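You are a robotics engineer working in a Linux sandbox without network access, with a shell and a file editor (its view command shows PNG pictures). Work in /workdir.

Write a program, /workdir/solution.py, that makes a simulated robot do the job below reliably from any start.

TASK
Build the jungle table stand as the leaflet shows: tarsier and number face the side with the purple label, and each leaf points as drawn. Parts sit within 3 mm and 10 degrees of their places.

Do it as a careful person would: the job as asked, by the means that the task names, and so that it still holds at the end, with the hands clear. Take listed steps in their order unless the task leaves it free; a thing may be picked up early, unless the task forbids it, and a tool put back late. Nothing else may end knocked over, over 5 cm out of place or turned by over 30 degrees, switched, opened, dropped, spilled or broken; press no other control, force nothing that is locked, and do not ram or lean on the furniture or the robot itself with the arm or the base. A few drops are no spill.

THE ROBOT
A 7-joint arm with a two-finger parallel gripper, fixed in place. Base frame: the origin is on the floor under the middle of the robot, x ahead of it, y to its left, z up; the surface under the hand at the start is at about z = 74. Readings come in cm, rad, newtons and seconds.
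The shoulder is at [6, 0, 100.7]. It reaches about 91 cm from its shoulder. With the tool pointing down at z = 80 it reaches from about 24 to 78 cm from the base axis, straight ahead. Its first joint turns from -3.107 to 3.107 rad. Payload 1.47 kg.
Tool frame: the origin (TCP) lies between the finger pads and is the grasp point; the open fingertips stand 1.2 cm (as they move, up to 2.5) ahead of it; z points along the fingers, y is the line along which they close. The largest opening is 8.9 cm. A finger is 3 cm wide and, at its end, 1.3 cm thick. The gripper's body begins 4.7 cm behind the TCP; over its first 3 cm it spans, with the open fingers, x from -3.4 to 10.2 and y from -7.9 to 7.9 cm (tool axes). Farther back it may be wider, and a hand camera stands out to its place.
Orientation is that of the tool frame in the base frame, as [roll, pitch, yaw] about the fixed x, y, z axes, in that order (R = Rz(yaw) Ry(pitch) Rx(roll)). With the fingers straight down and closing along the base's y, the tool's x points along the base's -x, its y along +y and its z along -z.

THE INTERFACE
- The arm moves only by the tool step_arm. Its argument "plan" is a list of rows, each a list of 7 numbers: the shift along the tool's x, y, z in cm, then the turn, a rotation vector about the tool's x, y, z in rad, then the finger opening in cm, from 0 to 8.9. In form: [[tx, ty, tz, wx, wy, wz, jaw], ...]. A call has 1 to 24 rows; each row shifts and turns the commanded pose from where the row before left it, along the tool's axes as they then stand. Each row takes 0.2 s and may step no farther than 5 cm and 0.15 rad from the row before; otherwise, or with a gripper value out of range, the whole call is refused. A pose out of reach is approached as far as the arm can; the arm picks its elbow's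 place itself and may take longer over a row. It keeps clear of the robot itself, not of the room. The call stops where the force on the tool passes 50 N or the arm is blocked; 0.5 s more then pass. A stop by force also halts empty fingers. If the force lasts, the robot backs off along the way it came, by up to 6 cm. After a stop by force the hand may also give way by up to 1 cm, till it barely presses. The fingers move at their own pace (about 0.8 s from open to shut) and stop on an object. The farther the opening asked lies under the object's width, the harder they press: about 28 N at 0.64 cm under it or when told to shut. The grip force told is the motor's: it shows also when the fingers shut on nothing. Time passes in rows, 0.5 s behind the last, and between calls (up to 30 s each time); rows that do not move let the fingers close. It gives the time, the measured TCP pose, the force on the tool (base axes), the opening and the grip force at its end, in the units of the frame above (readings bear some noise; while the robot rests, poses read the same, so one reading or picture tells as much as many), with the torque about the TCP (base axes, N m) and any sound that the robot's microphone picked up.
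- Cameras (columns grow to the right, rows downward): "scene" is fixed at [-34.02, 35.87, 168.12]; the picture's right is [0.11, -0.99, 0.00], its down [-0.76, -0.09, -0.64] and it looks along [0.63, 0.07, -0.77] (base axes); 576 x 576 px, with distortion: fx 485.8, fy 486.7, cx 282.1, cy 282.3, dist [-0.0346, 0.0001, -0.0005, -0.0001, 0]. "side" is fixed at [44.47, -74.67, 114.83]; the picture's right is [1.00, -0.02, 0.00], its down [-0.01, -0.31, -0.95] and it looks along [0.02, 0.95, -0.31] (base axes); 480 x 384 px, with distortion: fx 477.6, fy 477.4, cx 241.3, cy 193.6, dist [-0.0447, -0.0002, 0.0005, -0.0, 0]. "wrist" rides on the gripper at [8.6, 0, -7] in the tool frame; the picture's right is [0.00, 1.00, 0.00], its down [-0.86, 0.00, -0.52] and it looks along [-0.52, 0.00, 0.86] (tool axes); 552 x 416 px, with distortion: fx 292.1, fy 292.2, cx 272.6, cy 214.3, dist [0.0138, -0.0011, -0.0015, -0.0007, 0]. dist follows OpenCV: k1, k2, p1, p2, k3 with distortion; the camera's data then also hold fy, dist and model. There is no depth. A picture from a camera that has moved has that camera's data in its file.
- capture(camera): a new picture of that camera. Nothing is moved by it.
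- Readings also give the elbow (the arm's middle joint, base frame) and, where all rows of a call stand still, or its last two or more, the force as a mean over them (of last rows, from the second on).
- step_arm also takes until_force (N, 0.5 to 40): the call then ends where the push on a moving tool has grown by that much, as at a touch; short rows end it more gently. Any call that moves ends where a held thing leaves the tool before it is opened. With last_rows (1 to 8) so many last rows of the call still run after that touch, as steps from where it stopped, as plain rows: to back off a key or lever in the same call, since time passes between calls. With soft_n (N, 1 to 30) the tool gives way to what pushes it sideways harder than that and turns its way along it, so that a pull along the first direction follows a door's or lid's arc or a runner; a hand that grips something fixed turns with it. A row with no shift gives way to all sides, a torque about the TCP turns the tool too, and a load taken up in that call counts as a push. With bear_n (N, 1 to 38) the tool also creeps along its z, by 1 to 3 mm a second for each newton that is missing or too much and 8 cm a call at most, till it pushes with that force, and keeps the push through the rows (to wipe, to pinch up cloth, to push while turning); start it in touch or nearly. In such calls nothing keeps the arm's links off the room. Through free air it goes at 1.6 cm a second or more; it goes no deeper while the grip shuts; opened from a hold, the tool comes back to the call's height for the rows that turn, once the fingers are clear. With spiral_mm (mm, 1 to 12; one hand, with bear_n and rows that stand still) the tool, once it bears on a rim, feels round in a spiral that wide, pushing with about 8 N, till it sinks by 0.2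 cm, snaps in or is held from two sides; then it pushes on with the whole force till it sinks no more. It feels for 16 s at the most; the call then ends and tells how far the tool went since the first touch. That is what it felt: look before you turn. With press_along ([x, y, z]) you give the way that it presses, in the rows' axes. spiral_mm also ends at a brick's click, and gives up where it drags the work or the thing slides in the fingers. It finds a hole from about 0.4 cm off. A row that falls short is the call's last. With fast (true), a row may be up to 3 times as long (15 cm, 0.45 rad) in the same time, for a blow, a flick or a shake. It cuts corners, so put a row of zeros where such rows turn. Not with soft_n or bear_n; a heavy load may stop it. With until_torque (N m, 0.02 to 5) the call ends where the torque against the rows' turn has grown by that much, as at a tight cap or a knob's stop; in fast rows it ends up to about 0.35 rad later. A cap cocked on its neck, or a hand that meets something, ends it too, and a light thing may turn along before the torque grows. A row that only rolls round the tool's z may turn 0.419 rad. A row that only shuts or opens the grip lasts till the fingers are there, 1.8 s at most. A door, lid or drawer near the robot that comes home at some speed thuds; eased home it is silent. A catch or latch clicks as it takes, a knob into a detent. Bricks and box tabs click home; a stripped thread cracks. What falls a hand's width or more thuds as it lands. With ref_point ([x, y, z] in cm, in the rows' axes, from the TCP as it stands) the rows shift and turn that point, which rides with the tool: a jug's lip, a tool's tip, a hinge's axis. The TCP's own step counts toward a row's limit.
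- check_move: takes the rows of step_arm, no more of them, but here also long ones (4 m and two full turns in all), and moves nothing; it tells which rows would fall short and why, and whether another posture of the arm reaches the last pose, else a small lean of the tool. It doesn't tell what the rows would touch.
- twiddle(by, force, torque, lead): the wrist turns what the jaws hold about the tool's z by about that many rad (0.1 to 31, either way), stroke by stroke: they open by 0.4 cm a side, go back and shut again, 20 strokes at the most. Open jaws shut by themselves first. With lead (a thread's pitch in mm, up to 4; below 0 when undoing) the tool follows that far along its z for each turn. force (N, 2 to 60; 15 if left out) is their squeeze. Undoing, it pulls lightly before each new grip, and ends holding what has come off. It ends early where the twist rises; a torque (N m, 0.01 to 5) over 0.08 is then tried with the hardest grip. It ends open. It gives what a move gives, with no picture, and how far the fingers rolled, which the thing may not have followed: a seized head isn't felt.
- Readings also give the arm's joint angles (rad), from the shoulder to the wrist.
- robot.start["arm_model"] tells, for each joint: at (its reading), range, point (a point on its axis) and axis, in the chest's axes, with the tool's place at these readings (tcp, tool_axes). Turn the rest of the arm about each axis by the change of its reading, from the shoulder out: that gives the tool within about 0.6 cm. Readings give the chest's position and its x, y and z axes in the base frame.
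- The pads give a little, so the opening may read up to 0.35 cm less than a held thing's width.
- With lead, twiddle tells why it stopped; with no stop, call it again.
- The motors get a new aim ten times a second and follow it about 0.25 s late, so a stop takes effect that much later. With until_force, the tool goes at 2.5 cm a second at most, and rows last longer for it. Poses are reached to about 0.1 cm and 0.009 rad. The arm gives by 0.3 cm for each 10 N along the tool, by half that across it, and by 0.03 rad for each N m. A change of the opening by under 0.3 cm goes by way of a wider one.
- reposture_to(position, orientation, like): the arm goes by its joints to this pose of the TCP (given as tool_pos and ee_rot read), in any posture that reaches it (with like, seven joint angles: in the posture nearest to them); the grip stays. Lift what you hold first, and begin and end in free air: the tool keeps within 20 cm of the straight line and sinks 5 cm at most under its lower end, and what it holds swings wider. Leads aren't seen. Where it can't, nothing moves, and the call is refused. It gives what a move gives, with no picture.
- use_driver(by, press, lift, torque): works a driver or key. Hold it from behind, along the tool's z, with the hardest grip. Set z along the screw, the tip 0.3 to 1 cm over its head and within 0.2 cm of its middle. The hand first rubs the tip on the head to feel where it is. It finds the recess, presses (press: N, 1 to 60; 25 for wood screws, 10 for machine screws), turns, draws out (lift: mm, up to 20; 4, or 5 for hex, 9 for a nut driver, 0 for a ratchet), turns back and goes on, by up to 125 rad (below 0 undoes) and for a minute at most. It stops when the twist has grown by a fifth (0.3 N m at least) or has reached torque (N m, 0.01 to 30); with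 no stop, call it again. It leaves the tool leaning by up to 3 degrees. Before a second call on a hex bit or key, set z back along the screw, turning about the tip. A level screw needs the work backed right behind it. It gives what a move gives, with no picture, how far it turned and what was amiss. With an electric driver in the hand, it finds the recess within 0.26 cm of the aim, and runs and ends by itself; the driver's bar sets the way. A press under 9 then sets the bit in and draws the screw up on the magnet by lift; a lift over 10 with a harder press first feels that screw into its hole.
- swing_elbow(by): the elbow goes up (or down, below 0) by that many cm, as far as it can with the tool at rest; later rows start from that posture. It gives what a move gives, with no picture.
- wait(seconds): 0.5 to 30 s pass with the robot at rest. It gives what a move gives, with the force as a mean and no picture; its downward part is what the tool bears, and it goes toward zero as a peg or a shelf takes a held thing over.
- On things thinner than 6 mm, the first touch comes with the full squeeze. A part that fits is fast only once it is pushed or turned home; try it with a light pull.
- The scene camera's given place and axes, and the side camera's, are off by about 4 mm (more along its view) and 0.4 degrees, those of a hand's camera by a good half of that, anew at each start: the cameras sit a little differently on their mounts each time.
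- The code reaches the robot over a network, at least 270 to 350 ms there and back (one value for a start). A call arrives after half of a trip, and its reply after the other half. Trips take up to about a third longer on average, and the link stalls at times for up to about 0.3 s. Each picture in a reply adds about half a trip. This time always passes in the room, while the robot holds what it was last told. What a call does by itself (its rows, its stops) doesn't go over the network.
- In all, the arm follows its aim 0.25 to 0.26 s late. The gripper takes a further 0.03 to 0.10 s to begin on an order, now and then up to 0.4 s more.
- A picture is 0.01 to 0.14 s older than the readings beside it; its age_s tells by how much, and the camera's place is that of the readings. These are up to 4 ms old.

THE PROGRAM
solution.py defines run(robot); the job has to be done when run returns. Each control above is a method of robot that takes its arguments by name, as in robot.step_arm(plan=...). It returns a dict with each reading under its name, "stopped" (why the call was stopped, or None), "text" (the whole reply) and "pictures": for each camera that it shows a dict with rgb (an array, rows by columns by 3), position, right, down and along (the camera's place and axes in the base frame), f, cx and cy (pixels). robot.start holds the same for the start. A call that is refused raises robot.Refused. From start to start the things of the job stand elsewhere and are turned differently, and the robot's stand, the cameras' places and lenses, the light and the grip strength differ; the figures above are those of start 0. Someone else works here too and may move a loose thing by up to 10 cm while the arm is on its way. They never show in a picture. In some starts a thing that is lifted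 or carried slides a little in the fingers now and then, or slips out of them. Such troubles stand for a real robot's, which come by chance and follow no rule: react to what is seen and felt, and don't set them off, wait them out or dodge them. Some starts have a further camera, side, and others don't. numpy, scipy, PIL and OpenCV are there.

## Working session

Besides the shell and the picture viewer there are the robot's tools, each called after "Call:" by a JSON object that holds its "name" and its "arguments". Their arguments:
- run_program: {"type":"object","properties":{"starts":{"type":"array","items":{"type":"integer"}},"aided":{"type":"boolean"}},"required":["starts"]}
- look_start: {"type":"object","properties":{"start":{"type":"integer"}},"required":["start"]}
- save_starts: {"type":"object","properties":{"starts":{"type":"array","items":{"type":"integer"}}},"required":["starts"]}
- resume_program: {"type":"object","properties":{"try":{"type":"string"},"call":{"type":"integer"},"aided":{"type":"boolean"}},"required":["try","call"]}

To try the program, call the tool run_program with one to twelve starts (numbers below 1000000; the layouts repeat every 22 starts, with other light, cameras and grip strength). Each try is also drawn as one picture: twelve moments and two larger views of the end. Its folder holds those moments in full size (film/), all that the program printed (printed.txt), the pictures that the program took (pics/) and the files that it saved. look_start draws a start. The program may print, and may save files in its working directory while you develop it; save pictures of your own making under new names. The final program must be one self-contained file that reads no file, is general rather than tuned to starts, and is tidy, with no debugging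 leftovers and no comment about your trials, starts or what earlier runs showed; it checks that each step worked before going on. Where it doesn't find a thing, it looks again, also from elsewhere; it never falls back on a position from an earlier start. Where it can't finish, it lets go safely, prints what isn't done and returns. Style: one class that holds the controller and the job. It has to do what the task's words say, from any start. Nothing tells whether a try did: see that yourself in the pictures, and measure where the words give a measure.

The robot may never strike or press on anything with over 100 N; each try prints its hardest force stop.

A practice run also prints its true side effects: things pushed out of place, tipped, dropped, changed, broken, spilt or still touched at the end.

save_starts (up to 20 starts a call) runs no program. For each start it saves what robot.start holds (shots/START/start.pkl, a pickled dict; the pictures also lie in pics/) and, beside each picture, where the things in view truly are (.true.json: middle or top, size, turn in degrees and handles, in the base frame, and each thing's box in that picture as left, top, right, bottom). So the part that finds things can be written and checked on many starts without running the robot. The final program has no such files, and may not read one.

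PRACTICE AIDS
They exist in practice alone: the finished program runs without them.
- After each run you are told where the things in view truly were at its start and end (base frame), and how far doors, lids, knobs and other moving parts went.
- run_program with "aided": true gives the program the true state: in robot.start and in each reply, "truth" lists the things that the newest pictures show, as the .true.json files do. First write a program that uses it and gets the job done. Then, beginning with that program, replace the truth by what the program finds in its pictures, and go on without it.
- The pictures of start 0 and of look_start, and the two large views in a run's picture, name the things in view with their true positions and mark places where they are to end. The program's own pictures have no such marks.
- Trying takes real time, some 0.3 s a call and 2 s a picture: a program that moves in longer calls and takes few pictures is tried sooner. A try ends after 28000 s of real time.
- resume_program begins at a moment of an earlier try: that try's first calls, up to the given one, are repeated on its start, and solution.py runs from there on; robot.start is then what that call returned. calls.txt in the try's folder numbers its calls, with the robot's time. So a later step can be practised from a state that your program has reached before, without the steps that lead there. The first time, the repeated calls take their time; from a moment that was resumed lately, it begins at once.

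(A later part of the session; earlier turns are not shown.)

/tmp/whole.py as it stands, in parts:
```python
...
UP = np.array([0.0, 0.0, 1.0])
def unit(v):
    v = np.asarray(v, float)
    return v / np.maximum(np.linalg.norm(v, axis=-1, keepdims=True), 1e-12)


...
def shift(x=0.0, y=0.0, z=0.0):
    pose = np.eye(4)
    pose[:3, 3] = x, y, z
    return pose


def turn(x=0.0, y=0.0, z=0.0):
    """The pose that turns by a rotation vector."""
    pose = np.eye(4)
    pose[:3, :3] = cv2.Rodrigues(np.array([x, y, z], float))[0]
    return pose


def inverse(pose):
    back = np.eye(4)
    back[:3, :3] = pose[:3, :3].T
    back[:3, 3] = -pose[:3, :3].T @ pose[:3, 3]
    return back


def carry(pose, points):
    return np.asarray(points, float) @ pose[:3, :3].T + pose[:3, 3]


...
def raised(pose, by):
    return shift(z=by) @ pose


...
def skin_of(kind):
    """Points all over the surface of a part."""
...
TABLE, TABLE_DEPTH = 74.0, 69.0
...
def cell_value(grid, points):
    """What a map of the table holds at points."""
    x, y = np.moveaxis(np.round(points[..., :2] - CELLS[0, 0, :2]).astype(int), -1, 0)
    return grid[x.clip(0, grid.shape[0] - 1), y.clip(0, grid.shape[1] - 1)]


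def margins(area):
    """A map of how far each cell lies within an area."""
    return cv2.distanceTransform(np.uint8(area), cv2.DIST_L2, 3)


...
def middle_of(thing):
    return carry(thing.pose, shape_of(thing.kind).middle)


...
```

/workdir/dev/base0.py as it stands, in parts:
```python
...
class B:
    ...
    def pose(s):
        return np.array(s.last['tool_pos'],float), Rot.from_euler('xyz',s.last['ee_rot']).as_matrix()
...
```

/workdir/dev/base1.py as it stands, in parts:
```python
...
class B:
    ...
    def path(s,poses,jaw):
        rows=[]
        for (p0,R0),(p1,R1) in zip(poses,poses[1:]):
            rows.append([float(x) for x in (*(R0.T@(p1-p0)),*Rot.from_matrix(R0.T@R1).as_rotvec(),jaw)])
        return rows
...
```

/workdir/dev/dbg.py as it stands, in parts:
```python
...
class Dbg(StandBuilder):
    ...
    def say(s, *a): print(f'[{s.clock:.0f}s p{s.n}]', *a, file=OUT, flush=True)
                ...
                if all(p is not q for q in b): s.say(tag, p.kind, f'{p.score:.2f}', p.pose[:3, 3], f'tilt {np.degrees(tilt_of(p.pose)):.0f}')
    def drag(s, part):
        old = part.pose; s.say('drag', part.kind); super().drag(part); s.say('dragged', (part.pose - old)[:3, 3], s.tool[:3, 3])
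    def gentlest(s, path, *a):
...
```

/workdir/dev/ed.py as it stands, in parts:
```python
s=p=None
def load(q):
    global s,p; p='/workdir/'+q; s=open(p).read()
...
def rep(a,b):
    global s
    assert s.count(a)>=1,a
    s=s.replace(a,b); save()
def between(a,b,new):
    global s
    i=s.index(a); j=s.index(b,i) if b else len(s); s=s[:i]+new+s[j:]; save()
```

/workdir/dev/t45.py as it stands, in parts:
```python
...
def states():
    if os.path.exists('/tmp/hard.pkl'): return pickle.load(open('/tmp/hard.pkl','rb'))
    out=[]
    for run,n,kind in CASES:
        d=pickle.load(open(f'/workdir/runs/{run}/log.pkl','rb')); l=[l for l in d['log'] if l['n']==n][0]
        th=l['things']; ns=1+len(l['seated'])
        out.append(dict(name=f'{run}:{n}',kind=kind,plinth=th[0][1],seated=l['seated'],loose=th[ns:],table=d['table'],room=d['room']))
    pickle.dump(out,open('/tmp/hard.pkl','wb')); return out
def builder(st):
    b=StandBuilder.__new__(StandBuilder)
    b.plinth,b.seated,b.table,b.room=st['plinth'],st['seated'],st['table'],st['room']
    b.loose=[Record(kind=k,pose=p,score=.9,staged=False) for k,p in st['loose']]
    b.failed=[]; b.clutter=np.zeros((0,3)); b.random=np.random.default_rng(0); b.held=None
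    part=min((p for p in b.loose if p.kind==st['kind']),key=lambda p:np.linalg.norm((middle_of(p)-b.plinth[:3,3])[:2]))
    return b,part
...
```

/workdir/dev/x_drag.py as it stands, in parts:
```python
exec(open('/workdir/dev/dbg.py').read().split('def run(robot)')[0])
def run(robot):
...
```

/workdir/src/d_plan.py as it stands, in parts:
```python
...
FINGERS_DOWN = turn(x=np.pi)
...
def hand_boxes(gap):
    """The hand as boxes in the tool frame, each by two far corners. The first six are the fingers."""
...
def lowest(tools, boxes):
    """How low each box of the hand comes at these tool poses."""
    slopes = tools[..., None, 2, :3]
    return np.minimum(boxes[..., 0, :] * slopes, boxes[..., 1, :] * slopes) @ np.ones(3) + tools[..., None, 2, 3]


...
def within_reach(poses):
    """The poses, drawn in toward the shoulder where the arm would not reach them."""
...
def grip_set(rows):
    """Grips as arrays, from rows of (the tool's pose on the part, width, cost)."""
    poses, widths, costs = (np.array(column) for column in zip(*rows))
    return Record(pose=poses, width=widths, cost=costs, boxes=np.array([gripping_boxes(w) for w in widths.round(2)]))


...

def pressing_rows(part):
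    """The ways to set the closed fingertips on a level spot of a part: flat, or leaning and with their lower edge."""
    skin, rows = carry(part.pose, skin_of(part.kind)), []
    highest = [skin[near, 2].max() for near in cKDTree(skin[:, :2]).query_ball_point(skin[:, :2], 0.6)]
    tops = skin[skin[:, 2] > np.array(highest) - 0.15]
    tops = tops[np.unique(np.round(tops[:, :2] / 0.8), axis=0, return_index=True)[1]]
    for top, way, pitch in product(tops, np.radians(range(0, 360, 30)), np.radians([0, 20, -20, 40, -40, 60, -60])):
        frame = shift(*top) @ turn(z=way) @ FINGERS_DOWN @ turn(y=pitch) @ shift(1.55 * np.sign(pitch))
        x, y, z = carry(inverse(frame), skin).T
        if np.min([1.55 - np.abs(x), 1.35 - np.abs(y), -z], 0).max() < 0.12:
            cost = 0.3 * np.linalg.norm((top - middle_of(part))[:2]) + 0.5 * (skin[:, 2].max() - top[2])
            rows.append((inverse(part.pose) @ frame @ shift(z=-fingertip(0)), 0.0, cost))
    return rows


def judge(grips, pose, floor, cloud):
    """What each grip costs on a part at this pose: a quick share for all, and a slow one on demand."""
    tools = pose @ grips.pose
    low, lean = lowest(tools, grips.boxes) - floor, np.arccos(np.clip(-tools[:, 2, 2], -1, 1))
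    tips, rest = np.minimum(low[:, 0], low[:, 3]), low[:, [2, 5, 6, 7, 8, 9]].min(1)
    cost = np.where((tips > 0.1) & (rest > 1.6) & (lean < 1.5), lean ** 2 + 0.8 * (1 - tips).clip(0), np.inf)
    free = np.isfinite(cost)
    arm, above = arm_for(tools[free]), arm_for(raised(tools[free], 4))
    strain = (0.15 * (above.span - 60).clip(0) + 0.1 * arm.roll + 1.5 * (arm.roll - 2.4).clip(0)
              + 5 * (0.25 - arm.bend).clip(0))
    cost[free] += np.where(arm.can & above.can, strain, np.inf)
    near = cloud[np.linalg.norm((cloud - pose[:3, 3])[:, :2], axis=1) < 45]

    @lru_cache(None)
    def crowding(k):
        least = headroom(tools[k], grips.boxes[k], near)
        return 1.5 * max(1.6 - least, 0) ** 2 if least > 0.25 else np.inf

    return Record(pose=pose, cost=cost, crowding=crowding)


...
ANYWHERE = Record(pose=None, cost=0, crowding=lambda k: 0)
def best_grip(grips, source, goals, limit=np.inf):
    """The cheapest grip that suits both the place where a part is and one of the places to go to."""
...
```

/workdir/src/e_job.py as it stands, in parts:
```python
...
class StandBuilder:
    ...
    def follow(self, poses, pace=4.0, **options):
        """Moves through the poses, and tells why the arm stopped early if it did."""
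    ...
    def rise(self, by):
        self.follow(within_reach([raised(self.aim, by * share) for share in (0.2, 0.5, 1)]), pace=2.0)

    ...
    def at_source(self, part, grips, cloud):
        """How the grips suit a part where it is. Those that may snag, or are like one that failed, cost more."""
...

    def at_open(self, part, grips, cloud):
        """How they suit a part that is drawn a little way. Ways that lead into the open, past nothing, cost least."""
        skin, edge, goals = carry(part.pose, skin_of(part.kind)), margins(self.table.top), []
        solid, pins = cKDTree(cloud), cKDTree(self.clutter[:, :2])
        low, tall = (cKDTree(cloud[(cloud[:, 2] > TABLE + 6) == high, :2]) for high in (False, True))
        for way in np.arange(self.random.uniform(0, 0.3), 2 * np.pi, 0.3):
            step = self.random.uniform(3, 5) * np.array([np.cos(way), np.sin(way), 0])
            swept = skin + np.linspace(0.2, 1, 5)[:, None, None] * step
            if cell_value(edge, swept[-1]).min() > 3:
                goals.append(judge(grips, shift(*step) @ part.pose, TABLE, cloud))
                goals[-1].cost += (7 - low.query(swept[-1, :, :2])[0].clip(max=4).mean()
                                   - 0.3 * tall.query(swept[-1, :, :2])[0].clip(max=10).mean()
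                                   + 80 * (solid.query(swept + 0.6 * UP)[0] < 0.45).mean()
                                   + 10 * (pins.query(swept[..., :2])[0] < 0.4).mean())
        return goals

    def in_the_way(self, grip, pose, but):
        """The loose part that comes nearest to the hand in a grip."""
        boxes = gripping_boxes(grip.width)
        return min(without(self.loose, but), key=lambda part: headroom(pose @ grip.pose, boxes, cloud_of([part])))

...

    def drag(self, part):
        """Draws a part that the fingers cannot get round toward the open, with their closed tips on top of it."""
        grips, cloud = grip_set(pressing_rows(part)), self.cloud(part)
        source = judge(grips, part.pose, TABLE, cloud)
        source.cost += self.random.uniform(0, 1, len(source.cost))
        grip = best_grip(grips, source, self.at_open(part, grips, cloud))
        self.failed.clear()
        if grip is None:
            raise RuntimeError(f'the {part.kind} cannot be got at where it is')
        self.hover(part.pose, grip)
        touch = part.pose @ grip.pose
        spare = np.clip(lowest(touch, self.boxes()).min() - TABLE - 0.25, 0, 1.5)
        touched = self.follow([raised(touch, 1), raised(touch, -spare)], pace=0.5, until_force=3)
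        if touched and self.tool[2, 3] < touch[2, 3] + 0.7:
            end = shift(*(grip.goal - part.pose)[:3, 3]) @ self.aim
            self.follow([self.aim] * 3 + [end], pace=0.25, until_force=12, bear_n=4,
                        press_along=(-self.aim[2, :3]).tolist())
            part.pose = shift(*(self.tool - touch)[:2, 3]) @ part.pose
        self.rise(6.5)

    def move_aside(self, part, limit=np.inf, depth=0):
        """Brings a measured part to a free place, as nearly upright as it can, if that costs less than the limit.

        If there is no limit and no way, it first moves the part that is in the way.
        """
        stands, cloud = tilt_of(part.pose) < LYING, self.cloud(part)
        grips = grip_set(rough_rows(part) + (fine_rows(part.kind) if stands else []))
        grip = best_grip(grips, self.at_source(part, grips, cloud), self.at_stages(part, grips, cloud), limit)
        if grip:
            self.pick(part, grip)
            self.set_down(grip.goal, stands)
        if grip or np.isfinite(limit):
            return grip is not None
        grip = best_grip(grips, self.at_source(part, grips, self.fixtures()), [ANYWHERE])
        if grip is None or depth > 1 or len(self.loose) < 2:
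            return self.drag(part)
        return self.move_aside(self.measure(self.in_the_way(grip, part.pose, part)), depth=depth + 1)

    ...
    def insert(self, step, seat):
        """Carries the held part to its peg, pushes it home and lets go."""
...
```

```bash
cd /workdir; for s in 1 5 10; do echo "## $s"; grep -E "RESULT|bear|STOP|!!|drag " runs/037_start$s/trace.txt | cut -c1-330; done
```

```text
## 1
[169s p26] drag leaf
[183s p26] STOP stopped in row 15: the force on the tool changed by as much as was ask [ 0.3 -1.3  0.3] [49.27, 20.14, 78.67]
[188s p26] bear None [0.3 1.7 2.7] 1, -0.02] | finger_gap: 0.01 | finger_force: 23.4 | joint angles: [0.958, 0.314, -0.536, 2.351, 0.321, 0.536, 0.688] | elbow: [16.07, 9.45, 127.24] | joints allow a turn about the tool's z of: [2.793, -4.712] | chest position: [-0.01, -0.0, 100.71] | chest axes: [[1.0, 0.0, 0.0], [0.0, 1.0, 0.0
[217s p30] RESULT leaf lean 0 [-2.63 -2.93  0.  ] [ 1.95 -3.22 -0.95] tilt 22
[229s p32] drag leaf
[246s p32] STOP stopped in row 19: the force on the tool changed by as much as was ask [1.  0.1 0.7] [52.91, 20.98, 77.92]
[251s p32] bear None [-0.2 -1.1  4. ] r_gap: 0.0 | finger_force: 21.4 | joint angles: [0.948, 0.489, -0.33, 2.117, -1.093, 0.555, 2.155] | elbow: [17.98, 13.47, 124.15] | joints allow a turn about the tool's z of: [2.443, -5.236] | chest position: [-0.02, -0.01, 100.71] | chest axes: [[1.0, 0.0, 0.0001], [0.0, 1.0, 0.0001], [-0.
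[264s p34] RESULT leaf lean 40 [1.14 3.92 0.  ] [ 0.63  3.3  -0.  ] tilt 22
[274s p36] drag leaf
[287s p36] STOP stopped in row 17: the force on the tool changed by as much as was ask [-0.9  1.   0.8] [41.7, 24.07, 78.81]
[291s p36] bear None [ 0.3 -2.3  3.5] 01] | finger_gap: 0.0 | finger_force: 20.6 | joint angles: [0.459, 0.447, 0.267, 2.011, -0.267, 1.054, -0.15] | elbow: [20.81, 8.9, 125.11] | joints allow a turn about the tool's z of: [4.014, -3.316] | chest position: [-0.01, -0.01, 100.71] | chest axes: [[1.0, 0.0, 0.0], [0.0, 1.0, 0.0001]
[302s p38] RESULT leaf lean 20 [-0.74  2.73  0.  ] [-0.17  0.46  0.01] tilt 0
[314s p40] drag leaf
[332s p40] STOP stopped in row 18: the force on the tool changed by as much as was ask [ 0.6 -0.2  1.7] [41.14, 26.19, 78.54]
[336s p40] bear None [ 0.  -1.4  4.1] 03] | finger_gap: 0.01 | finger_force: 22.1 | joint angles: [0.901, 0.717, 0.218, 1.81, -0.937, 1.52, 2.683] | elbow: [19.58, 18.91, 119.12] | joints allow a turn about the tool's z of: [0.349, -5.76] | chest position: [-0.01, -0.01, 100.71] | chest axes: [[1.0, 0.0, 0.0], [0.0, 1.0, 0.0001]
[350s p42] RESULT leaf lean 60 [0.06 3.28 0.  ] [ 0.04  0.41 -0.04] tilt 0
[364s p44] drag leaf
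[376s p44] STOP stopped in row 15: the force on the tool changed by as much as was ask [0.6 0.6 0.8] [34.08, 21.07, 79.68]
[380s p44] bear None [-0.4 -0.4  1.3] .01, -0.02] | finger_gap: 0.0 | finger_force: 21.5 | joint angles: [0.129, -0.023, 0.62, 2.656, 0.035, 0.504, -0.328] | elbow: [9.09, 3.48, 130.15] | joints allow a turn about the tool's z of: [3.316, -2.618] | chest position: [-0.01, -0.0, 100.71] | chest axes: [[1.0, 0.0, 0.0], [0.0, 1.0, 
[412s p48] RESULT leaf lean 0 [-1.99  3.    0.  ] [-0.13  0.23  0.04] tilt 0
[424s p50] drag leaf
[438s p50] STOP stopped in row 18: the force on the tool changed by as much as was ask [-0.5  1.1  0.4] [32.61, 25.45, 78.97]
[444s p50] bear None [-0.1 -0.2  0.6] 0, 0.01] | finger_gap: 0.01 | finger_force: 19.6 | joint angles: [0.401, 0.689, 0.737, 1.899, -0.689, 1.499, -0.061] | elbow: [24.33, 11.82, 120.7] | joints allow a turn about the tool's z of: [3.316, -3.316] | chest position: [-0.01, -0.0, 100.71] | chest axes: [[1.0, 0.0, 0.0], [0.0, 1.0, 
[475s p54] RESULT leaf lean 40 [-0.65  4.74  0.  ] [-0.58  0.91 -0.07] tilt 1
[491s p56] drag ear
[503s p56] STOP stopped in row 16: the force on the tool changed by as much as was ask [0.4 0.9 2.3] [45.46, -18.91, 79.78]
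[508s p56] bear None [ 0.2 -0.3  0.7]  -0.01] | finger_gap: 0.02 | finger_force: 23.1 | joint angles: [-0.539, 0.351, -0.058, 2.124, 0.211, 0.997, 0.311] | elbow: [18.86, -7.78, 126.45] | joints allow a turn about the tool's z of: [3.316, -4.189] | chest position: [-0.01, -0.0, 100.71] | chest axes: [[1.0, 0.0, 0.0], [0.0, 1.0, 
[519s p58] RESULT ear lean 20 [-2.99 -1.95  0.  ] [-3.24  0.17 -0.52] tilt 129
[533s p60] drag ear
[545s p60] STOP stopped in row 17: the force on the tool changed by as much as was ask [-0.8 -0.5  1.2] [42.53, -21.05, 78.55]
[550s p60] bear None [-0.4 -2.6  3.8]  | finger_gap: 0.0 | finger_force: 21.6 | joint angles: [-0.801, 0.466, -0.119, 2.244, 1.04, 1.285, -2.745] | elbow: [18.03, -13.01, 124.58] | joints allow a turn about the tool's z of: [5.934, -0.349] | chest position: [-0.02, -0.0, 100.71] | chest axes: [[1.0, 0.0, 0.0001], [0.0, 1.0, 0.0]
[582s p64] RESULT ear lean 60 [-1.08  3.87  0.  ] [0.08 4.47 0.02] tilt 95
## 5
[164s p26] drag leaf
[177s p26] STOP stopped in row 18: the force on the tool changed by as much as was ask [-0.2 -1.   0.1] [11.29, 70.3, 77.63]
[181s p26] bear None [-0.7  1.3  4.7] 2] | finger_gap: 0.03 | finger_force: 17.6 | joint angles: [1.454, 0.935, 0.087, 1.196, -0.082, 1.012, -1.07] | elbow: [8.29, 26.63, 113.84] | joints allow a turn about the tool's z of: [4.538, -2.269] | chest position: [-0.0, -0.02, 100.69] | chest axes: [[1.0, 0.0, 0.0], [0.0, 1.0, 0.0001]
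[202s p28] RESULT leaf lean 0 [-1.07 -3.05  0.  ] [-0.53 -1.78 -0.02] tilt 22
[217s p30] drag leaf
[237s p30] STOP stopped in row 19: the force on the tool changed by as much as was ask [-0.8 -0.1 -0.2] [11.07, 70.83, 78.05]
[242s p30] bear None [-0.2 -2.1  3.6] 02] | finger_gap: 0.01 | finger_force: 19.5 | joint angles: [1.988, 1.14, -0.548, 1.175, -0.272, 0.677, 1.464] | elbow: [-2.95, 27.2, 109.14] | joints allow a turn about the tool's z of: [1.92, -4.712] | chest position: [-0.0, -0.02, 100.69] | chest axes: [[1.0, 0.0, 0.0], [0.0, 1.0, 0.0001]
[273s p34] RESULT leaf lean 40 [-1.7   3.55  0.  ] [-0.07  0.03 -0.03] tilt 22
[285s p36] drag leaf
[297s p36] STOP stopped in row 19: the force on the tool changed by as much as was ask [0.9 0.1 1. ] [29.57, 54.62, 77.9]
[302s p36] bear None [ 0.3 -0.5 -0.2] .02, 0.03] | finger_gap: 0.0 | finger_force: 17.9 | joint angles: [1.192, 0.864, -0.065, 1.302, 0.264, 1.278, 0.504] | elbow: [15.76, 23.9, 115.64] | joints allow a turn about the tool's z of: [2.793, -4.014] | chest position: [-0.0, -0.01, 100.69] | chest axes: [[1.0, 0.0, 0.0], [0.0, 1.0, 
[314s p38] RESULT leaf lean 20 [-3.53  0.85  0.  ] [-1.12  0.64 -0.03] tilt 22
[326s p40] drag leaf
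[339s p40] STOP stopped in row 19: the force on the tool changed by as much as was ask [-0.4 -0.9  0.1] [29.2, 55.04, 77.62]
[343s p40] bear None [-1.8  1.2  3.2] 03] | finger_gap: 0.0 | finger_force: 17.2 | joint angles: [0.248, 0.833, 0.712, 1.943, 1.141, 0.574, -2.393] | elbow: [28.69, 9.45, 117.42] | joints allow a turn about the tool's z of: [5.411, -2.094] | chest position: [-0.0, -0.01, 100.69] | chest axes: [[1.0, 0.0, 0.0001], [0.0, 1.0, 0.0]
[357s p42] RESULT leaf lean 60 [ 2.45 -1.68  0.  ] [ 0.32 -0.03  0.04] tilt 22
[370s p44] drag leaf
[381s p44] STOP stopped in row 18: the force on the tool changed by as much as was ask [ 0.1  0.9 -0.1] [5.39, 51.14, 78.13]
[385s p44] bear None [0.7 1.6 4.6] .03, 0.03] | finger_gap: 0.01 | finger_force: 19.8 | joint angles: [1.328, 0.344, 0.244, 2.201, -0.145, 0.606, 0.108] | elbow: [8.39, 14.43, 126.82] | joints allow a turn about the tool's z of: [3.491, -3.84] | chest position: [-0.0, -0.01, 100.69] | chest axes: [[1.0, 0.0, 0.0], [0.0, 1.0, 0.0
[397s p46] RESULT leaf lean 0 [ 0.55 -2.83  0.  ] [ 0.15 -1.01 -0.  ] tilt 0
[409s p48] drag leaf
[422s p48] STOP stopped in row 18: the force on the tool changed by as much as was ask [-0.2 -0.9  1.3] [7.91, 47.18, 79.2]
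[426s p48] bear None [-0.3  3.6  4.7]  0.0, 0.04] | finger_gap: 0.0 | finger_force: 19.7 | joint angles: [1.44, 0.679, 0.271, 1.653, -0.414, 1.515, -0.211] | elbow: [7.53, 22.37, 120.44] | joints allow a turn about the tool's z of: [3.84, -3.142] | chest position: [-0.0, -0.01, 100.69] | chest axes: [[1.0, 0.0, 0.0], [0.0, 1.0, 
[441s p50] RESULT leaf lean 40 [ 0.73 -2.71  0.  ] [ 0.37 -1.83 -0.02] tilt 0
[460s p52] drag ear
[470s p52] STOP stopped in row 15: the force on the tool changed by as much as was ask [-0.1  0.4  0.7] [55.77, 21.63, 80.25]
[474s p52] bear None [0.6 0.3 0.4] 3, 0.01] | finger_gap: 0.0 | finger_force: 17.8 | joint angles: [0.595, 0.656, -0.155, 1.609, 0.073, 1.234, -0.105] | elbow: [24.57, 11.46, 120.67] | joints allow a turn about the tool's z of: [3.665, -3.491] | chest position: [-0.0, -0.01, 100.69] | chest axes: [[1.0, 0.0, 0.0], [0.0, 1.0, 0.0
[490s p54] RESULT ear lean 20 [-3.26  1.62  0.  ] [-2.57  2.21 -0.51] tilt 99
[501s p56] drag ear
[515s p56] STOP stopped in row 16: the force on the tool changed by as much as was ask [-0.1  0.1  1.1] [55.05, 23.37, 79.09]
[521s p56] bear None [ 0.1 -0.2  0.9] 2, -0.02] | finger_gap: 0.0 | finger_force: 20.0 | joint angles: [-0.091, 1.009, 0.204, 1.316, 0.724, 1.452, -2.36] | elbow: [33.63, -1.51, 111.93] | joints allow a turn about the tool's z of: [5.585, -1.396] | chest position: [-0.0, -0.01, 100.69] | chest axes: [[1.0, 0.0, 0.0], [0.0, 1.0, 
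[551s p60] RESULT ear lean 60 [ 4.16 -2.4   0.  ] [-0.06  0.12  0.02] tilt 99
## 10
[165s p26] drag leaf
[178s p26] STOP stopped in row 19: the force on the tool changed by as much as was ask [0.8 0.5 1.1] [50.71, 46.93, 77.63]
[182s p26] bear None [1.7 1.5 4.4] 06, 0.01] | finger_gap: 0.02 | finger_force: 21.8 | joint angles: [0.677, 0.731, 0.15, 1.571, -0.131, 0.841, -0.696] | elbow: [23.81, 15.19, 119.25] | joints allow a turn about the tool's z of: [4.363, -2.793] | chest position: [-0.0, 0.01, 100.69] | chest axes: [[1.0, 0.0, 0.0], [0.0, 1.0, 0.0
[195s p28] RESULT leaf lean 0 [-1.46 -2.57  0.  ] [-1.1  -2.31  0.04] tilt 22
[203s p30] drag leaf
[220s p30] STOP stopped in row 19: the force on the tool changed by as much as was ask [-0.4  0.4  0.1] [51.1, 46.38, 78.07]
[224s p30] bear None [-0.5 -1.8  3.1] er_gap: 0.0 | finger_force: 19.2 | joint angles: [1.304, 1.03, -0.469, 1.279, -0.374, 0.923, 1.803] | elbow: [15.61, 25.73, 111.67] | joints allow a turn about the tool's z of: [1.745, -5.061] | chest position: [-0.01, -0.0, 100.69] | chest axes: [[1.0, 0.0, 0.0001], [0.0, 1.0, 0.0001], [-0.
[251s p34] RESULT leaf lean 40 [1.6  2.89 0.  ] [0.05 0.02 0.03] tilt 22
[260s p36] drag leaf
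[273s p36] STOP stopped in row 17: the force on the tool changed by as much as was ask [-0.1  0.3  0.2] [49.93, 34.1, 79.13]
[278s p36] bear None [ 1.  -3.3  4.6] inger_gap: 0.0 | finger_force: 20.7 | joint angles: [0.534, 0.473, 0.185, 2.129, 0.157, 0.22, -0.51] | elbow: [20.93, 9.92, 124.06] | joints allow a turn about the tool's z of: [4.189, -3.491] | chest position: [-0.01, -0.0, 100.69] | chest axes: [[1.0, 0.0, 0.0001], [0.0, 1.0, 0.0001], [-0.
[304s p40] RESULT leaf lean 20 [-0.93  4.14  0.  ] [-0.21  0.48 -0.03] tilt 0
[316s p42] drag leaf
[334s p42] STOP stopped in row 16: the force on the tool changed by as much as was ask [0.3 0.2 1.5] [49.08, 34.34, 79.09]
[339s p42] bear None [-0.5 -4.1  5.4] er_gap: 0.0 | finger_force: 21.8 | joint angles: [1.276, 1.112, -0.393, 1.182, -0.546, 1.48, 2.262] | elbow: [16.33, 26.7, 109.27] | joints allow a turn about the tool's z of: [1.396, -5.411] | chest position: [-0.01, -0.01, 100.69] | chest axes: [[1.0, 0.0, 0.0001], [0.0, 1.0, 0.0002], [-0.
[361s p46] RESULT leaf lean 60 [0.81 4.03 0.  ] [ 0.19  0.09 -0.06] tilt 0
[371s p48] drag leaf
[385s p48] STOP stopped in row 19: the force on the tool changed by as much as was ask [ 0.4 -0.5  1.3] [41.52, 35.86, 77.53]
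[390s p48] bear None [-0.3 -4.2  4.3] er_gap: 0.01 | finger_force: 21.5 | joint angles: [0.614, 0.489, 0.246, 2.002, -0.185, 0.668, -0.073] | elbow: [20.24, 11.92, 124.07] | joints allow a turn about the tool's z of: [3.84, -3.491] | chest position: [-0.0, -0.0, 100.69] | chest axes: [[1.0, 0.0, 0.0001], [0.0, 1.0, 0.0001], [-0.
[419s p52] RESULT leaf lean 0 [-0.59  3.94  0.  ] [8.6  1.88 0.78] tilt 0
[437s p54] drag leaf
[455s p54] STOP stopped in row 18: the force on the tool changed by as much as was ask [0.2 0.3 0.5] [49.32, 41.58, 78.53]
[460s p54] bear None [ 0.1 -2.2  4.5] ger_gap: 0.0 | finger_force: 21.9 | joint angles: [0.133, 0.684, 0.695, 2.044, 0.932, 0.175, -1.857] | elbow: [27.12, 6.44, 120.56] | joints allow a turn about the tool's z of: [5.061, -2.793] | chest position: [-0.01, -0.0, 100.69] | chest axes: [[1.0, 0.0, 0.0001], [0.0, 1.0, 0.0001], [-0.
[486s p58] RESULT leaf lean 40 [-3.37  2.47  0.  ] [-8.46  1.54 -0.78] tilt 21
[502s p60] drag ear
[514s p60] STOP stopped in row 16: the force on the tool changed by as much as was ask [ 0.7 -0.5  1.4] [35.64, -15.0, 80.23]
[519s p60] bear None [-1.3  1.  -0.2] 01, 0.02] | finger_gap: 0.01 | finger_force: 20.4 | joint angles: [-0.229, 0.101, -0.45, 2.478, 0.215, 0.913, 0.204] | elbow: [13.01, -3.94, 129.69] | joints allow a turn about the tool's z of: [2.793, -3.316] | chest position: [-0.0, 0.01, 100.69] | chest axes: [[1.0, 0.0, 0.0], [0.0, 1.0, 
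[531s p62] RESULT ear lean 20 [-3.16 -3.42  0.  ] [-5.17 -2.44 -0.53] tilt 101
[544s p64] drag ear
[556s p64] STOP stopped in row 16: the force on the tool changed by as much as was ask [-0.3 -0.6  1.4] [29.59, -18.46, 79.08]
[561s p64] bear None [-0.6 -0.5 -0.6] 0.01, 0.0] | finger_gap: 0.02 | finger_force: 20.9 | joint angles: [0.649, -0.853, -1.937, 2.69, 0.49, 0.469, -2.304] | elbow: [-9.67, -18.14, 118.56] | joints allow a turn about the tool's z of: [5.76, -1.92] | chest position: [-0.0, 0.01, 100.69] | chest axes: [[1.0, 0.0, 0.0], [0.0, 1.0, 
[587s p68] RESULT ear lean 60 [ 4.56 -1.97  0.  ] [ 0.8  -0.42  0.14] tilt 71
```

```bash
cd /workdir; cat dev/t45.py; echo ------; cat dev/t46.py; echo -----; cat dev/lib.py; echo ----; cat dev/ed.py; ls -la /tmp/hard.pkl; grep -n "def find_clutter" -A32 src/c_find.py; grep -n "def skin_of" -A14 src/*.py
```

```text
from lib import *
CASES=[('036_start245',191,'leaf'),('036_start246',112,'ear'),('036_start246',349,'leaf'),('036_start248',271,'cane'),('036_start243',163,'leaf'),('036_start243',179,'leaf')]
def states():
    if os.path.exists('/tmp/hard.pkl'): return pickle.load(open('/tmp/hard.pkl','rb'))
    out=[]
    for run,n,kind in CASES:
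        d=pickle.load(open(f'/workdir/runs/{run}/log.pkl','rb')); l=[l for l in d['log'] if l['n']==n][0]
        th=l['things']; ns=1+len(l['seated'])
        out.append(dict(name=f'{run}:{n}',kind=kind,plinth=th[0][1],seated=l['seated'],loose=th[ns:],table=d['table'],room=d['room']))
    pickle.dump(out,open('/tmp/hard.pkl','wb')); return out
def builder(st):
    b=StandBuilder.__new__(StandBuilder)
    b.plinth,b.seated,b.table,b.room=st['plinth'],st['seated'],st['table'],st['room']
    b.loose=[Record(kind=k,pose=p,score=.9,staged=False) for k,p in st['loose']]
    b.failed=[]; b.clutter=np.zeros((0,3)); b.random=np.random.default_rng(0); b.held=None
    part=min((p for p in b.loose if p.kind==st['kind']),key=lambda p:np.linalg.norm((middle_of(p)-b.plinth[:3,3])[:2]))
    return b,part
if __name__=='__main__':
  np.set_printoptions(precision=2,suppress=True,linewidth=160)
  for st in states():
    b,part=builder(st); t=time.time()
    print('##',st['name'],part.kind,carry(inverse(b.plinth),middle_of(part)),'tilt',np.degrees(tilt_of(part.pose)).round())
    grips=grip_set(rough_rows(part)+(fine_rows(part.kind) if tilt_of(part.pose)<LYING else []))
    cloud=b.fixtures(); src=b.at_source(part,grips,cloud); ok=np.flatnonzero(np.isfinite(src.cost))
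    near=cloud[np.linalg.norm((cloud-part.pose[:3,3])[:,:2],axis=1)<45]
    print(len(grips.cost),'feasible',len(ok))
    ok=ok[np.random.default_rng(0).permutation(len(ok))[:1500]]
    res=[]
    for k in ok:
        tool=part.pose@grips.pose[k]; c0=clearance(tool[None],grips.boxes[k],near)
        if c0>0:
            c1=headroom(tool,grips.boxes[k],near)
            back=-tool[:3,2]*[1,1,0]; c2=clearance(within_reach([shift(*unit(back)*d*0.7)@raised(tool,d) for d in (0,2,4.5,8,13)]),grips.boxes[k],near)
            res.append((c0,c1,c2,np.degrees(np.pi-tilt_of(tool)),grips.cost[k]+src.cost[k]))
    res=np.array(res).reshape(-1,5)
    print(' free at grip',(res[:,0]>.25).sum(),'up',(res[:,1]>.25).sum(),'slant',(res[:,2]>.25).sum(),'max',res[:,:3].max(0,initial=0), 'mincost up',res[res[:,1]>.25,4].min(initial=99),'slant',res[res[:,2]>.25,4].min(initial=99),round(time.time()-t))
------
from t45 import *
np.set_printoptions(precision=2,suppress=True,linewidth=160)
def plan_drag(b,part):
    grips, cloud = grip_set(pressing_rows(part)), b.cloud(part)
    source = judge(grips, part.pose, TABLE, cloud)
    return best_grip(grips, source, b.at_open(part, grips, cloud)),grips
if __name__=='__main__':
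  for st in states():
    b,part=builder(st); t=time.time(); g,grips=plan_drag(b,part); P=inverse(b.plinth)
    print('##',st['name'],part.kind,carry(P,middle_of(part)),len(grips.cost),round(time.time()-t,1))
    if g:
        tool=P@part.pose@g.pose
        print('   cost',round(g.cost,1),'tip',carry(tool,[0,0,2.43]),'axis',tool[:3,2],'move',P[:3,:3]@(g.goal-part.pose)[:3,3])
-----
import sys,os,pickle,json,glob,time; sys.path.insert(0,'/workdir/dev')
import shapes
def source(parts=('a_geo','b_vis')):
    s='\n\n'.join(open(f'/workdir/src/{p}.py').read() for p in parts)
    return s.replace('#SHAPES\n',shapes.alltext()).replace('#COLOURS\n',open('/workdir/dev/colours.py').read())
_parts=[os.path.basename(f)[:-3] for f in sorted(glob.glob('/workdir/src/*.py'))]
_src=source(_parts); open('/tmp/whole.py','w').write(_src)
exec(compile(_src,'/tmp/whole.py','exec'))
from sheet import sheet,gain
KIND={'marble plinth':'plinth','bamboo cane':'cane','bamboo leaf':'leaf','leaf crown':'crown','number sign':'sign','tree stump':'stump','tarsier body':'body','tarsier head':'head','tarsier ear':'ear','flower':'flower'}
OFF={'leaf':(3.3,0),'body':(0,0.55),'head':(0,-0.2)}
def truth_pose(t):
    k=KIND[t['name']]; o=OFF.get(k,(0,0))
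    return k,shift(*t['centre'])@turn(z=np.radians(t['yaw']))@turn(y=np.radians(t['tilt']) if k=='leaf' else 0)@shift(-o[0],-o[1],-t['size'][2]/2)
def draw(view,items,half=None,scale=3,centre=None):
    im=gain(view.rgb,min(3,200/np.percentile(view.rgb.max(2),95)))
    if centre is None: centre=project(view,carry(items[0][1],items[0][0].middle))[0]
    if half is None: half=int(items[0][0].radius*300/project(view,items[0][1][:3,3])[1])+8; scale=150/half
    M=np.array([[-scale,0,(centre[0]+half)*scale],[0,-scale,(centre[1]+half)*scale]])
    n=int(round(2*half*scale)); im=cv2.warpAffine(im,M,(n,n),flags=cv2.INTER_CUBIC)
    im=gain(im,min(3,220/max(1,np.percentile(im.max(2),92))))
    for i,(sh,pose) in enumerate(items):
        l=outline(sh,pose,view,items[:i]+items[i+1:])
        for u in project(view,carry(pose,l.local))[0]@M[:,:2].T+M[:,2]: cv2.circle(im,(int(round(u[0]*8)),int(round(u[1]*8))),7,(0,255,255),-1,cv2.LINE_AA,3)
    return im
def grey_white(rgb):
    p=rgb.reshape(-1,3).astype(np.float32); t=tint(p)
    m=(p.sum(1)>200)&(p.max(1)<245)&(abs(t[:,0]-0.02)<0.05)&(t[:,1]>0)&(t[:,1]<0.14)
    w=np.median(p[m]/p[m].mean(1,keepdims=True),0) if m.sum()>500 else np.array([1.08,1,0.88])
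    return w
----
s=p=None
def load(q):
    global s,p; p='/workdir/'+q; s=open(p).read()
def save(): open(p,'w').write(s)
def rep(a,b):
    global s
    assert s.count(a)>=1,a
    s=s.replace(a,b); save()
def between(a,b,new):
    global s
    i=s.index(a); j=s.index(b,i) if b else len(s); s=s[:i]+new+s[j:]; save()
-rw-r--r-- 1 agent agent 894078 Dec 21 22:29 /tmp/hard.pkl
174:def find_clutter(centre, views, things):
175-    """Points on low things round a place, such as a tray's pins and rim: where all views show sharp edges."""
176-    steps = np.arange(-7, 7.1, 0.2)
177-    points = np.stack(np.meshgrid(centre[0] + steps, centre[1] + steps, TABLE + np.array([0.9, 1.5, 2.1])), -1)
178-    marked, clean = np.zeros((2, *points.shape[:3]), bool)
179-    for view in views:
180-        grey = np.log(cv2.GaussianBlur(view.rgb.mean(2), (0, 0), 0.8) + 12)
181-        hidden = covered(view, [*things, *view.hand])
182-        sharp = (np.hypot(*np.gradient(grey - cv2.GaussianBlur(grey, (0, 0), 1.8))) > 0.016) & ~hidden
183-        pixels, depth = project(view, points)
184-        x, y = np.moveaxis(np.where(in_frame(view, pixels, 0)[..., None], pixels, 0).round().astype(int), -1, 0)
185-        near = margins(~sharp)[y, x] * depth / view.focal[0] < 0.2
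186-        shown = in_frame(view, pixels, 2) & ~hidden[y, x]
187-        marked, clean = marked | near & shown, clean | ~near & shown
188-    solid = np.logical_and.accumulate(marked & ~clean, axis=2)
189-    return points[cv2.erode(np.uint8(solid), np.ones((3, 3), np.uint8)) > 0]
190-
191-
192-def blobs(view, colours, table, least, most, known=()):
193-    """The patches of these colours over the table that no known thing explains."""
194-    coloured = likeness(view)[[NAMES.index(colour) for colour in colours]].max(0) > 0.45
195-    mask = np.uint8(coloured & ~covered(view, known, 'marble'))
196-    y, x = np.nonzero(mask)
197-    if len(x):
198-        hidden = first_hits(view.pose[:3, 3], sight_lines(view, np.c_[x, y]), view.hand).thing >= 0
199-        mask[y, x] = cell_value(table.top, on_level(view, np.c_[x, y], TABLE)) & ~hidden
200-    mask = cv2.morphologyEx(mask, cv2.MORPH_CLOSE, np.ones((3, 3), np.uint8))
201-    _, _, boxes, middles = cv2.connectedComponentsWithStats(mask)
202-    points = on_level(view, middles[1:], TABLE + 2) if len(boxes) > 1 else np.zeros((0, 3))
203-    scales = np.linalg.norm(points - view.pose[:3, 3], axis=1) / view.focal[0]
204-    return [Record(pixel=pixel, point=point, scale=scale, span=sizes[2:4].max(), area=sizes[4] * scale ** 2)
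205-            for pixel, point, scale, sizes in zip(middles[1:], points, scales, boxes[1:])
206-            if least < sizes[4] * scale ** 2 < most and scale < 0.22]
src/a_geo.py:218:def skin_of(kind):
src/a_geo.py-219-    """Points all over the surface of a part."""
src/a_geo.py-220-    spacing = 0.8 if kind == 'plinth' else 0.4
src/a_geo.py-221-    points = []
src/a_geo.py-222-    for _, solid in SHAPES[kind]:
src/a_geo.py-223-        for a, b, c in solid[ConvexHull(solid).simplices]:
src/a_geo.py-224-            count = int(max(np.linalg.norm([b - a, c - a, c - b], axis=1)) / spacing) + 1
src/a_geo.py-225-            i, j = np.triu_indices(count + 1)
src/a_geo.py-226-            points.append(a + np.outer(i, b - a) / count + np.outer(j - i, c - a) / count)
src/a_geo.py-227-    points = np.vstack(points)
src/a_geo.py-228-    points = points[np.argsort(-np.linalg.norm(points - shape_of(kind).middle, axis=1))]
src/a_geo.py-229-    return points[np.unique(np.round(points / spacing), axis=0, return_index=True)[1]]
src/a_geo.py-230-
src/a_geo.py-231-
src/a_geo.py-232-# How many times in a full turn each part looks the same.
```

```bash
cd /workdir; grep -n "^SHAPES" -B2 -A62 src/a_geo.py | cut -c1-150
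```

```text
127-
128-# Each part as coloured convex solids, with its foot at the origin and its front toward -y.
129:SHAPES = {
130-    'plinth': [
131-        ('marble', np.vstack([lathe((2.04, 0), (2.04, 2.2)) + [x, y, 0]
132-                              for x in (-8.96, 8.96) for y in (-3.46, 3.46)])),
133-        ('brass', peg(0.95, 2.2, 3.6, 0.14, 0, 1.2)),
134-        *mirrored(('brass', peg(0.95, 2.2, 3.6, 0.14, 8.01, 2.0)),
135-                  ('brass', lathe((0.37, 2.2), (0.37, 3.28), (0.25, 3.4), sides=16) + [4.31, -3.3, 0]))],
136-    'cane': [
137-        ('cane', lathe((1.34, 0), (1.34, 0.22), (1.17, 0.81))),
138-        ('cane', lathe((1.17, 0.81), (1.16, 4.71))),
139-        ('cane', lathe((1.16, 4.71), (1.36, 4.88), (1.36, 5.19), (1.29, 5.22))),
140-        ('wood', peg(0.99, 5.22, 7.8, 0.14))],
141-    'stump': [
142-        ('bark', lathe((2.3, 0), (2.2, 0.58))),
143-        ('bark', lathe((2.2, 0.58), (2.06, 2.38))),
144-        ('wood', peg(0.98, 2.38, 3.8, 0.11))],
145-    'flower': [
146-        ('red', lathe((0.89, 0), (0.89, 1.04))),
147-        ('red', lathe((0.89, 1.04), (1.23, 2.49))),
148-        *around(6, ('red', np.vstack([lathe((0.3, 1.04), sides=10) + [0.59, 0, 0],
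149-                                      lathe((0.44, 2.43), (0.44, 2.5), sides=10) + [1.08, 0, 0]]))),
150-        ('gold', lathe((0.52, 2.49), (0.52, 2.5), sides=16))],
151-    'body': [
152-        ('fur', lathe((1.65, 0), (2.03, 0.76), (2.03, 1.98), (1.71, 3.3), (1.46, 4.18), oval=1.01)),
153-        ('wood', peg(0.99, 4.18, 5.6, 0.16)),
154-        ('cream', rod((0, -1.5, 1.89), (0, -2.04, 1.89), 1.36, 0.99) * [0.87, 1, 1]),
155-        *mirrored(('fur', rod((1.58, -0.37, 3.31), (1.85, -1.43, 2.49), 0.3)),
156-                  ('fur', rod((1.85, -1.43, 2.49), (0.73, -2.24, 2.7), 0.3)),
157-                  ('red', lathe((0.52, 0), (0.52, 0.3), (0.3, 0.6), oval=1.28, sides=12) + [1.35, -1.47, 0])),
158-        ('fur', rod((0, 1.7, 0.69), (0, 2.99, 0.89), 0.25)),
159-        ('fur', rod((0, 2.99, 0.89), (0, 3.39, 2.15), 0.25)),
160-        ('fur', rod((0, 3.39, 2.15), (0, 2.91, 3.4), 0.25))],
161-    'head': [
162-        ('fur', lathe((1.68, 0), (2.4, 0.61), (2.76, 1.4), (2.84, 2.12), (2.74, 3.05), (2.37, 4.0), oval=0.8)),
163-        *mirrored(('wood', peg(0.57, 4.0, 4.9, 0.08, 1.45, 0.0)),
164-                  ('dark', rod((1.15, -1.69, 2.38), (1.3, -2.16, 2.38), 1.13)),
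165-                  ('iris', rod((1.3, -2.16, 2.38), (1.36, -2.36, 2.38), 1.05, 0.65)))],
166-    'ear': [
167-        ('fur', slab([(0.65, 0), (1.03, 1.0), (0.88, 1.9), (0, 2.95)], -0.62, 0.62)),
168-        ('red', slab([(0.4, 0.39), (0.7, 1.11), (0.55, 1.84), (0, 2.5)], -0.66, 0))],
169-    'leaf': [
170-        ('leaf', lathe((1.35, 0), (1.35, 1.18))),
171-        ('leaf', blade((1.0, 0.48), (7.86, 2.66), 3.69, 0.23, 0.9, 0.98)),
172-        ('vein', rod((1.56, 0, 0.84), (7.36, 0, 2.71), 0.07)),
173-        ('hole', box(-0.52, 0.52, -0.52, 0.52, 1.16, 1.185))],
174-    'crown': [
175-        ('leaf', lathe((1.33, 0), (1.33, 2.85))),
176-        *around(4, ('sprout', blade((0.47, 3.07), (2.35, 6.12), 1.9, 0.26, 0.81, 0.9)))],
177-    'sign': [
178-        ('gold', lathe((1.34, 0), (1.34, 3.06))),
179-        ('gold', carry(shift(z=5.29) @ turn(x=np.pi / 2), lathe((2.38, -0.4), (2.38, 0.4), sides=40)))],
180-}
181-
182-
183-def build(solids):
184-    """Turns convex solids into what is needed to draw them and to find their edges."""
185-    pieces, samples = [], []
186-    for colour, points in solids:
187-        hull = ConvexHull(points)
188-        corners = points[hull.vertices]
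189-        middle = (corners.max(0) + corners.min(0)) / 2
190-        pieces.append(Record(colour=colour, corners=corners, middle=middle,
191-                             radius=np.linalg.norm(corners - middle, axis=1).max(),
```

```bash
cd /workdir; grep -c "] drag " runs/03[456]*/trace.txt runs/02[689]*/trace.txt | grep -v ":0"; for f in $(grep -l "] drag " runs/036*/trace.txt); do echo "## $f"; grep -B3 "] drag " $f | grep -E "measured|drag |aside" | cut -c1-120 | head -12; done
```

```text
runs/035_start239/trace.txt:1
runs/036_start243/trace.txt:5
runs/036_start245/trace.txt:27
runs/036_start246/trace.txt:29
runs/036_start248/trace.txt:29
## runs/036_start243/trace.txt
[1561s p163] measured leaf 0.84 [35.8   3.79 74.52] yaw 173 tilt 22 loose 8 clutter 566
[1561s p163] aside leaf inf 0
[1561s p163] drag leaf
[1628s p167] measured leaf 0.84 [36.05  3.92 74.52] yaw 173 tilt 22 loose 8 clutter 567
[1628s p167] measured leaf 0.84 [36.05  3.92 74.52] yaw 173 tilt 22 loose 8 clutter 567
[1628s p167] aside leaf inf 0
[1628s p167] drag leaf
[1694s p171] measured leaf 0.82 [36.12  4.14 74.47] yaw 174 tilt 21 loose 8 clutter 454
[1694s p171] measured leaf 0.82 [36.12  4.14 74.47] yaw 174 tilt 21 loose 8 clutter 454
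[1694s p171] aside leaf inf 0
[1694s p171] drag leaf
[1749s p173] measured leaf 0.87 [37.65  4.27 74.45] yaw 170 tilt 21 loose 8 clutter 523
## runs/036_start245/trace.txt
[382s p51] measured flower 0.93 [38.75 -9.53 74.88] yaw 150 tilt 78 loose 16 clutter 644
[382s p51] drag flower
[1955s p191] measured leaf 0.88 [37.41  1.01 77.63] yaw 149 tilt 167 loose 8 clutter 0
[1955s p191] aside leaf inf 0
[1955s p191] drag leaf
[1987s p193] measured leaf 0.87 [37.4   1.01 77.64] yaw 152 tilt 167 loose 8 clutter 0
[1987s p193] aside leaf inf 0
[1987s p193] drag leaf
[2023s p195] measured leaf 0.88 [37.41  1.02 77.63] yaw 150 tilt 167 loose 8 clutter 0
[2023s p195] aside leaf inf 0
[2023s p195] drag leaf
[2057s p197] measured leaf 0.88 [37.41  1.01 77.62] yaw 151 tilt 167 loose 8 clutter 0
## runs/036_start246/trace.txt
[3040s p237] measured leaf 0.90 [53.59  1.04 75.74] yaw -61 tilt 130 loose 7 clutter 32
[3040s p237] aside leaf inf 0
[3040s p237] drag leaf
[3086s p241] measured leaf 0.89 [53.6   1.03 75.75] yaw -62 tilt 130 loose 7 clutter 106
[3086s p241] measured leaf 0.89 [53.6   1.03 75.75] yaw -62 tilt 130 loose 7 clutter 106
[3086s p241] aside leaf inf 0
[3086s p241] drag leaf
[3132s p245] measured leaf 0.90 [53.62  1.02 75.76] yaw -61 tilt 132 loose 7 clutter 120
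[3132s p245] measured leaf 0.90 [53.62  1.02 75.76] yaw -61 tilt 132 loose 7 clutter 120
[3132s p245] aside leaf inf 0
[3132s p245] drag leaf
[3177s p249] measured leaf 0.90 [53.63  1.   75.76] yaw -61 tilt 132 loose 7 clutter 127
## runs/036_start248/trace.txt
[2113s p215] measured cane 0.90 [30.97 46.07 77.4 ] yaw 168 tilt 89 loose 3 clutter 413
[2113s p215] aside cane inf 0
[2113s p215] drag cane
[2146s p217] measured cane 0.91 [30.99 46.06 77.38] yaw 168 tilt 88 loose 3 clutter 443
[2146s p217] aside cane inf 0
[2146s p217] drag cane
[2179s p219] measured cane 0.90 [30.97 46.05 77.42] yaw 167 tilt 89 loose 3 clutter 430
[2179s p219] aside cane inf 0
[2179s p219] drag cane
[2212s p221] measured cane 0.91 [30.99 46.07 77.38] yaw -159 tilt 88 loose 3 clutter 447
[2212s p221] aside cane inf 0
[2212s p221] drag cane
```

```bash
cd /workdir; cp -r src v/src_037; cat > /tmp/e1.py <<'E'
import sys; sys.path.insert(0,'/workdir/dev')
from ed import *
load('src/d_plan.py')
between('def pressing_rows(part):','def judge(','''def pushing_rows(part, way):
    """The ways to set the closed fingers just behind a part. Those that meet it low, fully and centrally cost least."""
    skin, fingers, rows = carry(part.pose, skin_of(part.kind)), hand_boxes(0.0)[:6], []
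    middle, across = skin.mean(0), np.cross(UP, way)
    heights = np.arange(skin[:, 2].min() + 0.4, skin[:, 2].max() - 0.3, 0.7)
    for roll, pitch in product(np.radians(range(0, 360, 45)), np.radians([0, 25, -25, 50, -50])):
        frame = turn(z=np.arctan2(way[1], way[0]) + roll) @ FINGERS_DOWN @ turn(y=pitch)
        for height, aside in product(heights, (0, -1.2, 1.2)):
            tool = shift(*(middle + aside * across)[:2], height - lowest(frame, fingers).min()) @ frame
            spans = (carry(inverse(tool), skin)[:, None, None] - fingers) / (way @ tool[:3, :3] + 1e-9)
            enters, leaves = spans.min(2).max(2), spans.max(2).min(2)
            reach = np.where(enters < leaves, enters, np.inf).min(1)
            if np.isfinite(reach).mean() > 0.1:
                lever = abs((skin[reach < reach.min() + 0.2].mean(0) - middle) @ across)
                cost = 4 * np.isinf(reach).mean() + 0.5 * lever + 0.3 * (height - heights[0])
                rows.append((inverse(part.pose) @ shift(*way * (reach.min() - 0.5)) @ tool, 0.0, cost))
    return rows


''')
load('src/e_job.py')
between('    def at_open(','    def in_the_way(','''    def ways_out(self, part, cloud):
        """Short level moves of a part, with their costs. Those that lead into the open, past nothing, come first."""
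        skin, edge, ways = carry(part.pose, skin_of(part.kind)), margins(self.table.top), []
        solid, pins = cKDTree(cloud), cKDTree(self.clutter[:, :2])
        low, tall = (cKDTree(cloud[(cloud[:, 2] > TABLE + 6) == high, :2]) for high in (False, True))
        for way in np.arange(self.random.uniform(0, 0.3), 2 * np.pi, 0.3):
            step = self.random.uniform(3, 7) * np.array([np.cos(way), np.sin(way), 0])
            swept = skin + np.linspace(0.125, 1, 8)[:, None, None] * step
            margin = cell_value(edge, swept[-1]).min()
            cost = (8.5 - low.query(swept[-1, :, :2])[0].clip(max=4).mean() - 0.1 * min(margin, 15)
                    - 0.3 * tall.query(swept[-1, :, :2])[0].clip(max=10).mean()
                    + 80 * (solid.query(swept + 0.6 * UP)[0] < 0.45).mean()
                    + 10 * (pins.query(swept[..., :2])[0] < 0.4).mean())
            if margin > 3:
                ways.append(Record(step=step, cost=cost + self.random.uniform(0, 1)))
        return sorted(ways, key=lambda way: way.cost)

''')
between('    def drag(self, part):','    def move_aside(','''    def push(self, part):
        """Pushes a part that the fingers cannot get round toward the open, with their closed tips."""
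        cloud, grip, step, limit = self.cloud(part), None, None, np.inf
        near = cloud[np.linalg.norm((cloud - part.pose[:3, 3])[:, :2], axis=1) < 20]
        self.failed.clear()
        for way in self.ways_out(part, cloud):
            if way.cost + 2 < limit:
                grips = grip_set(pushing_rows(part, unit(way.step)))
                passed = np.vstack([cloud] + [near - share * way.step for share in (0.25, 0.5, 0.75, 1)])
                better = best_grip(grips, self.at_source(part, grips, passed), [ANYWHERE], limit - way.cost)
                if better:
                    grip, step, limit = better, way.step, better.cost + way.cost
        if grip is None:
            raise RuntimeError(f'the {part.kind} cannot be got at where it is')
        self.hover(part.pose, grip)
        start = part.pose @ grip.pose
        if self.follow([within_reach(raised(start, 4)), raised(start, 1), start], pace=1.0, until_force=3):
            self.rise(0.3)
        self.follow([within_reach(shift(*step) @ self.aim)], pace=0.4, until_force=3)
        part.pose = shift(*(self.tool - start)[:2, 3]) @ part.pose
        self.follow([shift(*-0.4 * unit(step)) @ self.aim])
        self.rise(6.5)

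''')
rep('return self.drag(part)','return self.push(part)')
load('dev/dbg.py')
rep('''    def drag(s, part):
        old = part.pose; s.say('drag', part.kind); super().drag(part); s.say('dragged',''','''    def push(s, part):
        old = part.pose; s.say('push', part.kind); super().push(part); s.say('pushed',''')
E
python3 /tmp/e1.py; cat > dev/t47.py <<'E'
from t45 import *
np.set_printoptions(precision=2,suppress=True,linewidth=160)
class Stop(Exception): pass
for st in states():
  for seed in range(2):
    b,part=builder(st); b.random=np.random.default_rng(seed); t=time.time(); P=inverse(b.plinth)
    def hover(pose,grip):
        L=sys._getframe(1).f_locals; tool=P@pose@grip.pose
        print('   cost',round(L['limit'],1),round(grip.cost,1),'tip',carry(tool,[0,0,2.43]),'axis',tool[:3,2],'move',P[:3,:3]@L['step']); raise Stop
    b.hover=hover
    print('##',st['name'],part.kind,carry(P,middle_of(part)))
    try: b.push(part)
    except Stop: pass
    except RuntimeError as e: print(e)
    print('   t',round(time.time()-t,1))
E
cd dev; OMP_NUM_THREADS=1 python3 t47.py
```

```text
Still running in the background as job /tmp/bash_jobs.1000/f7688534da04 (pid 4520).
```

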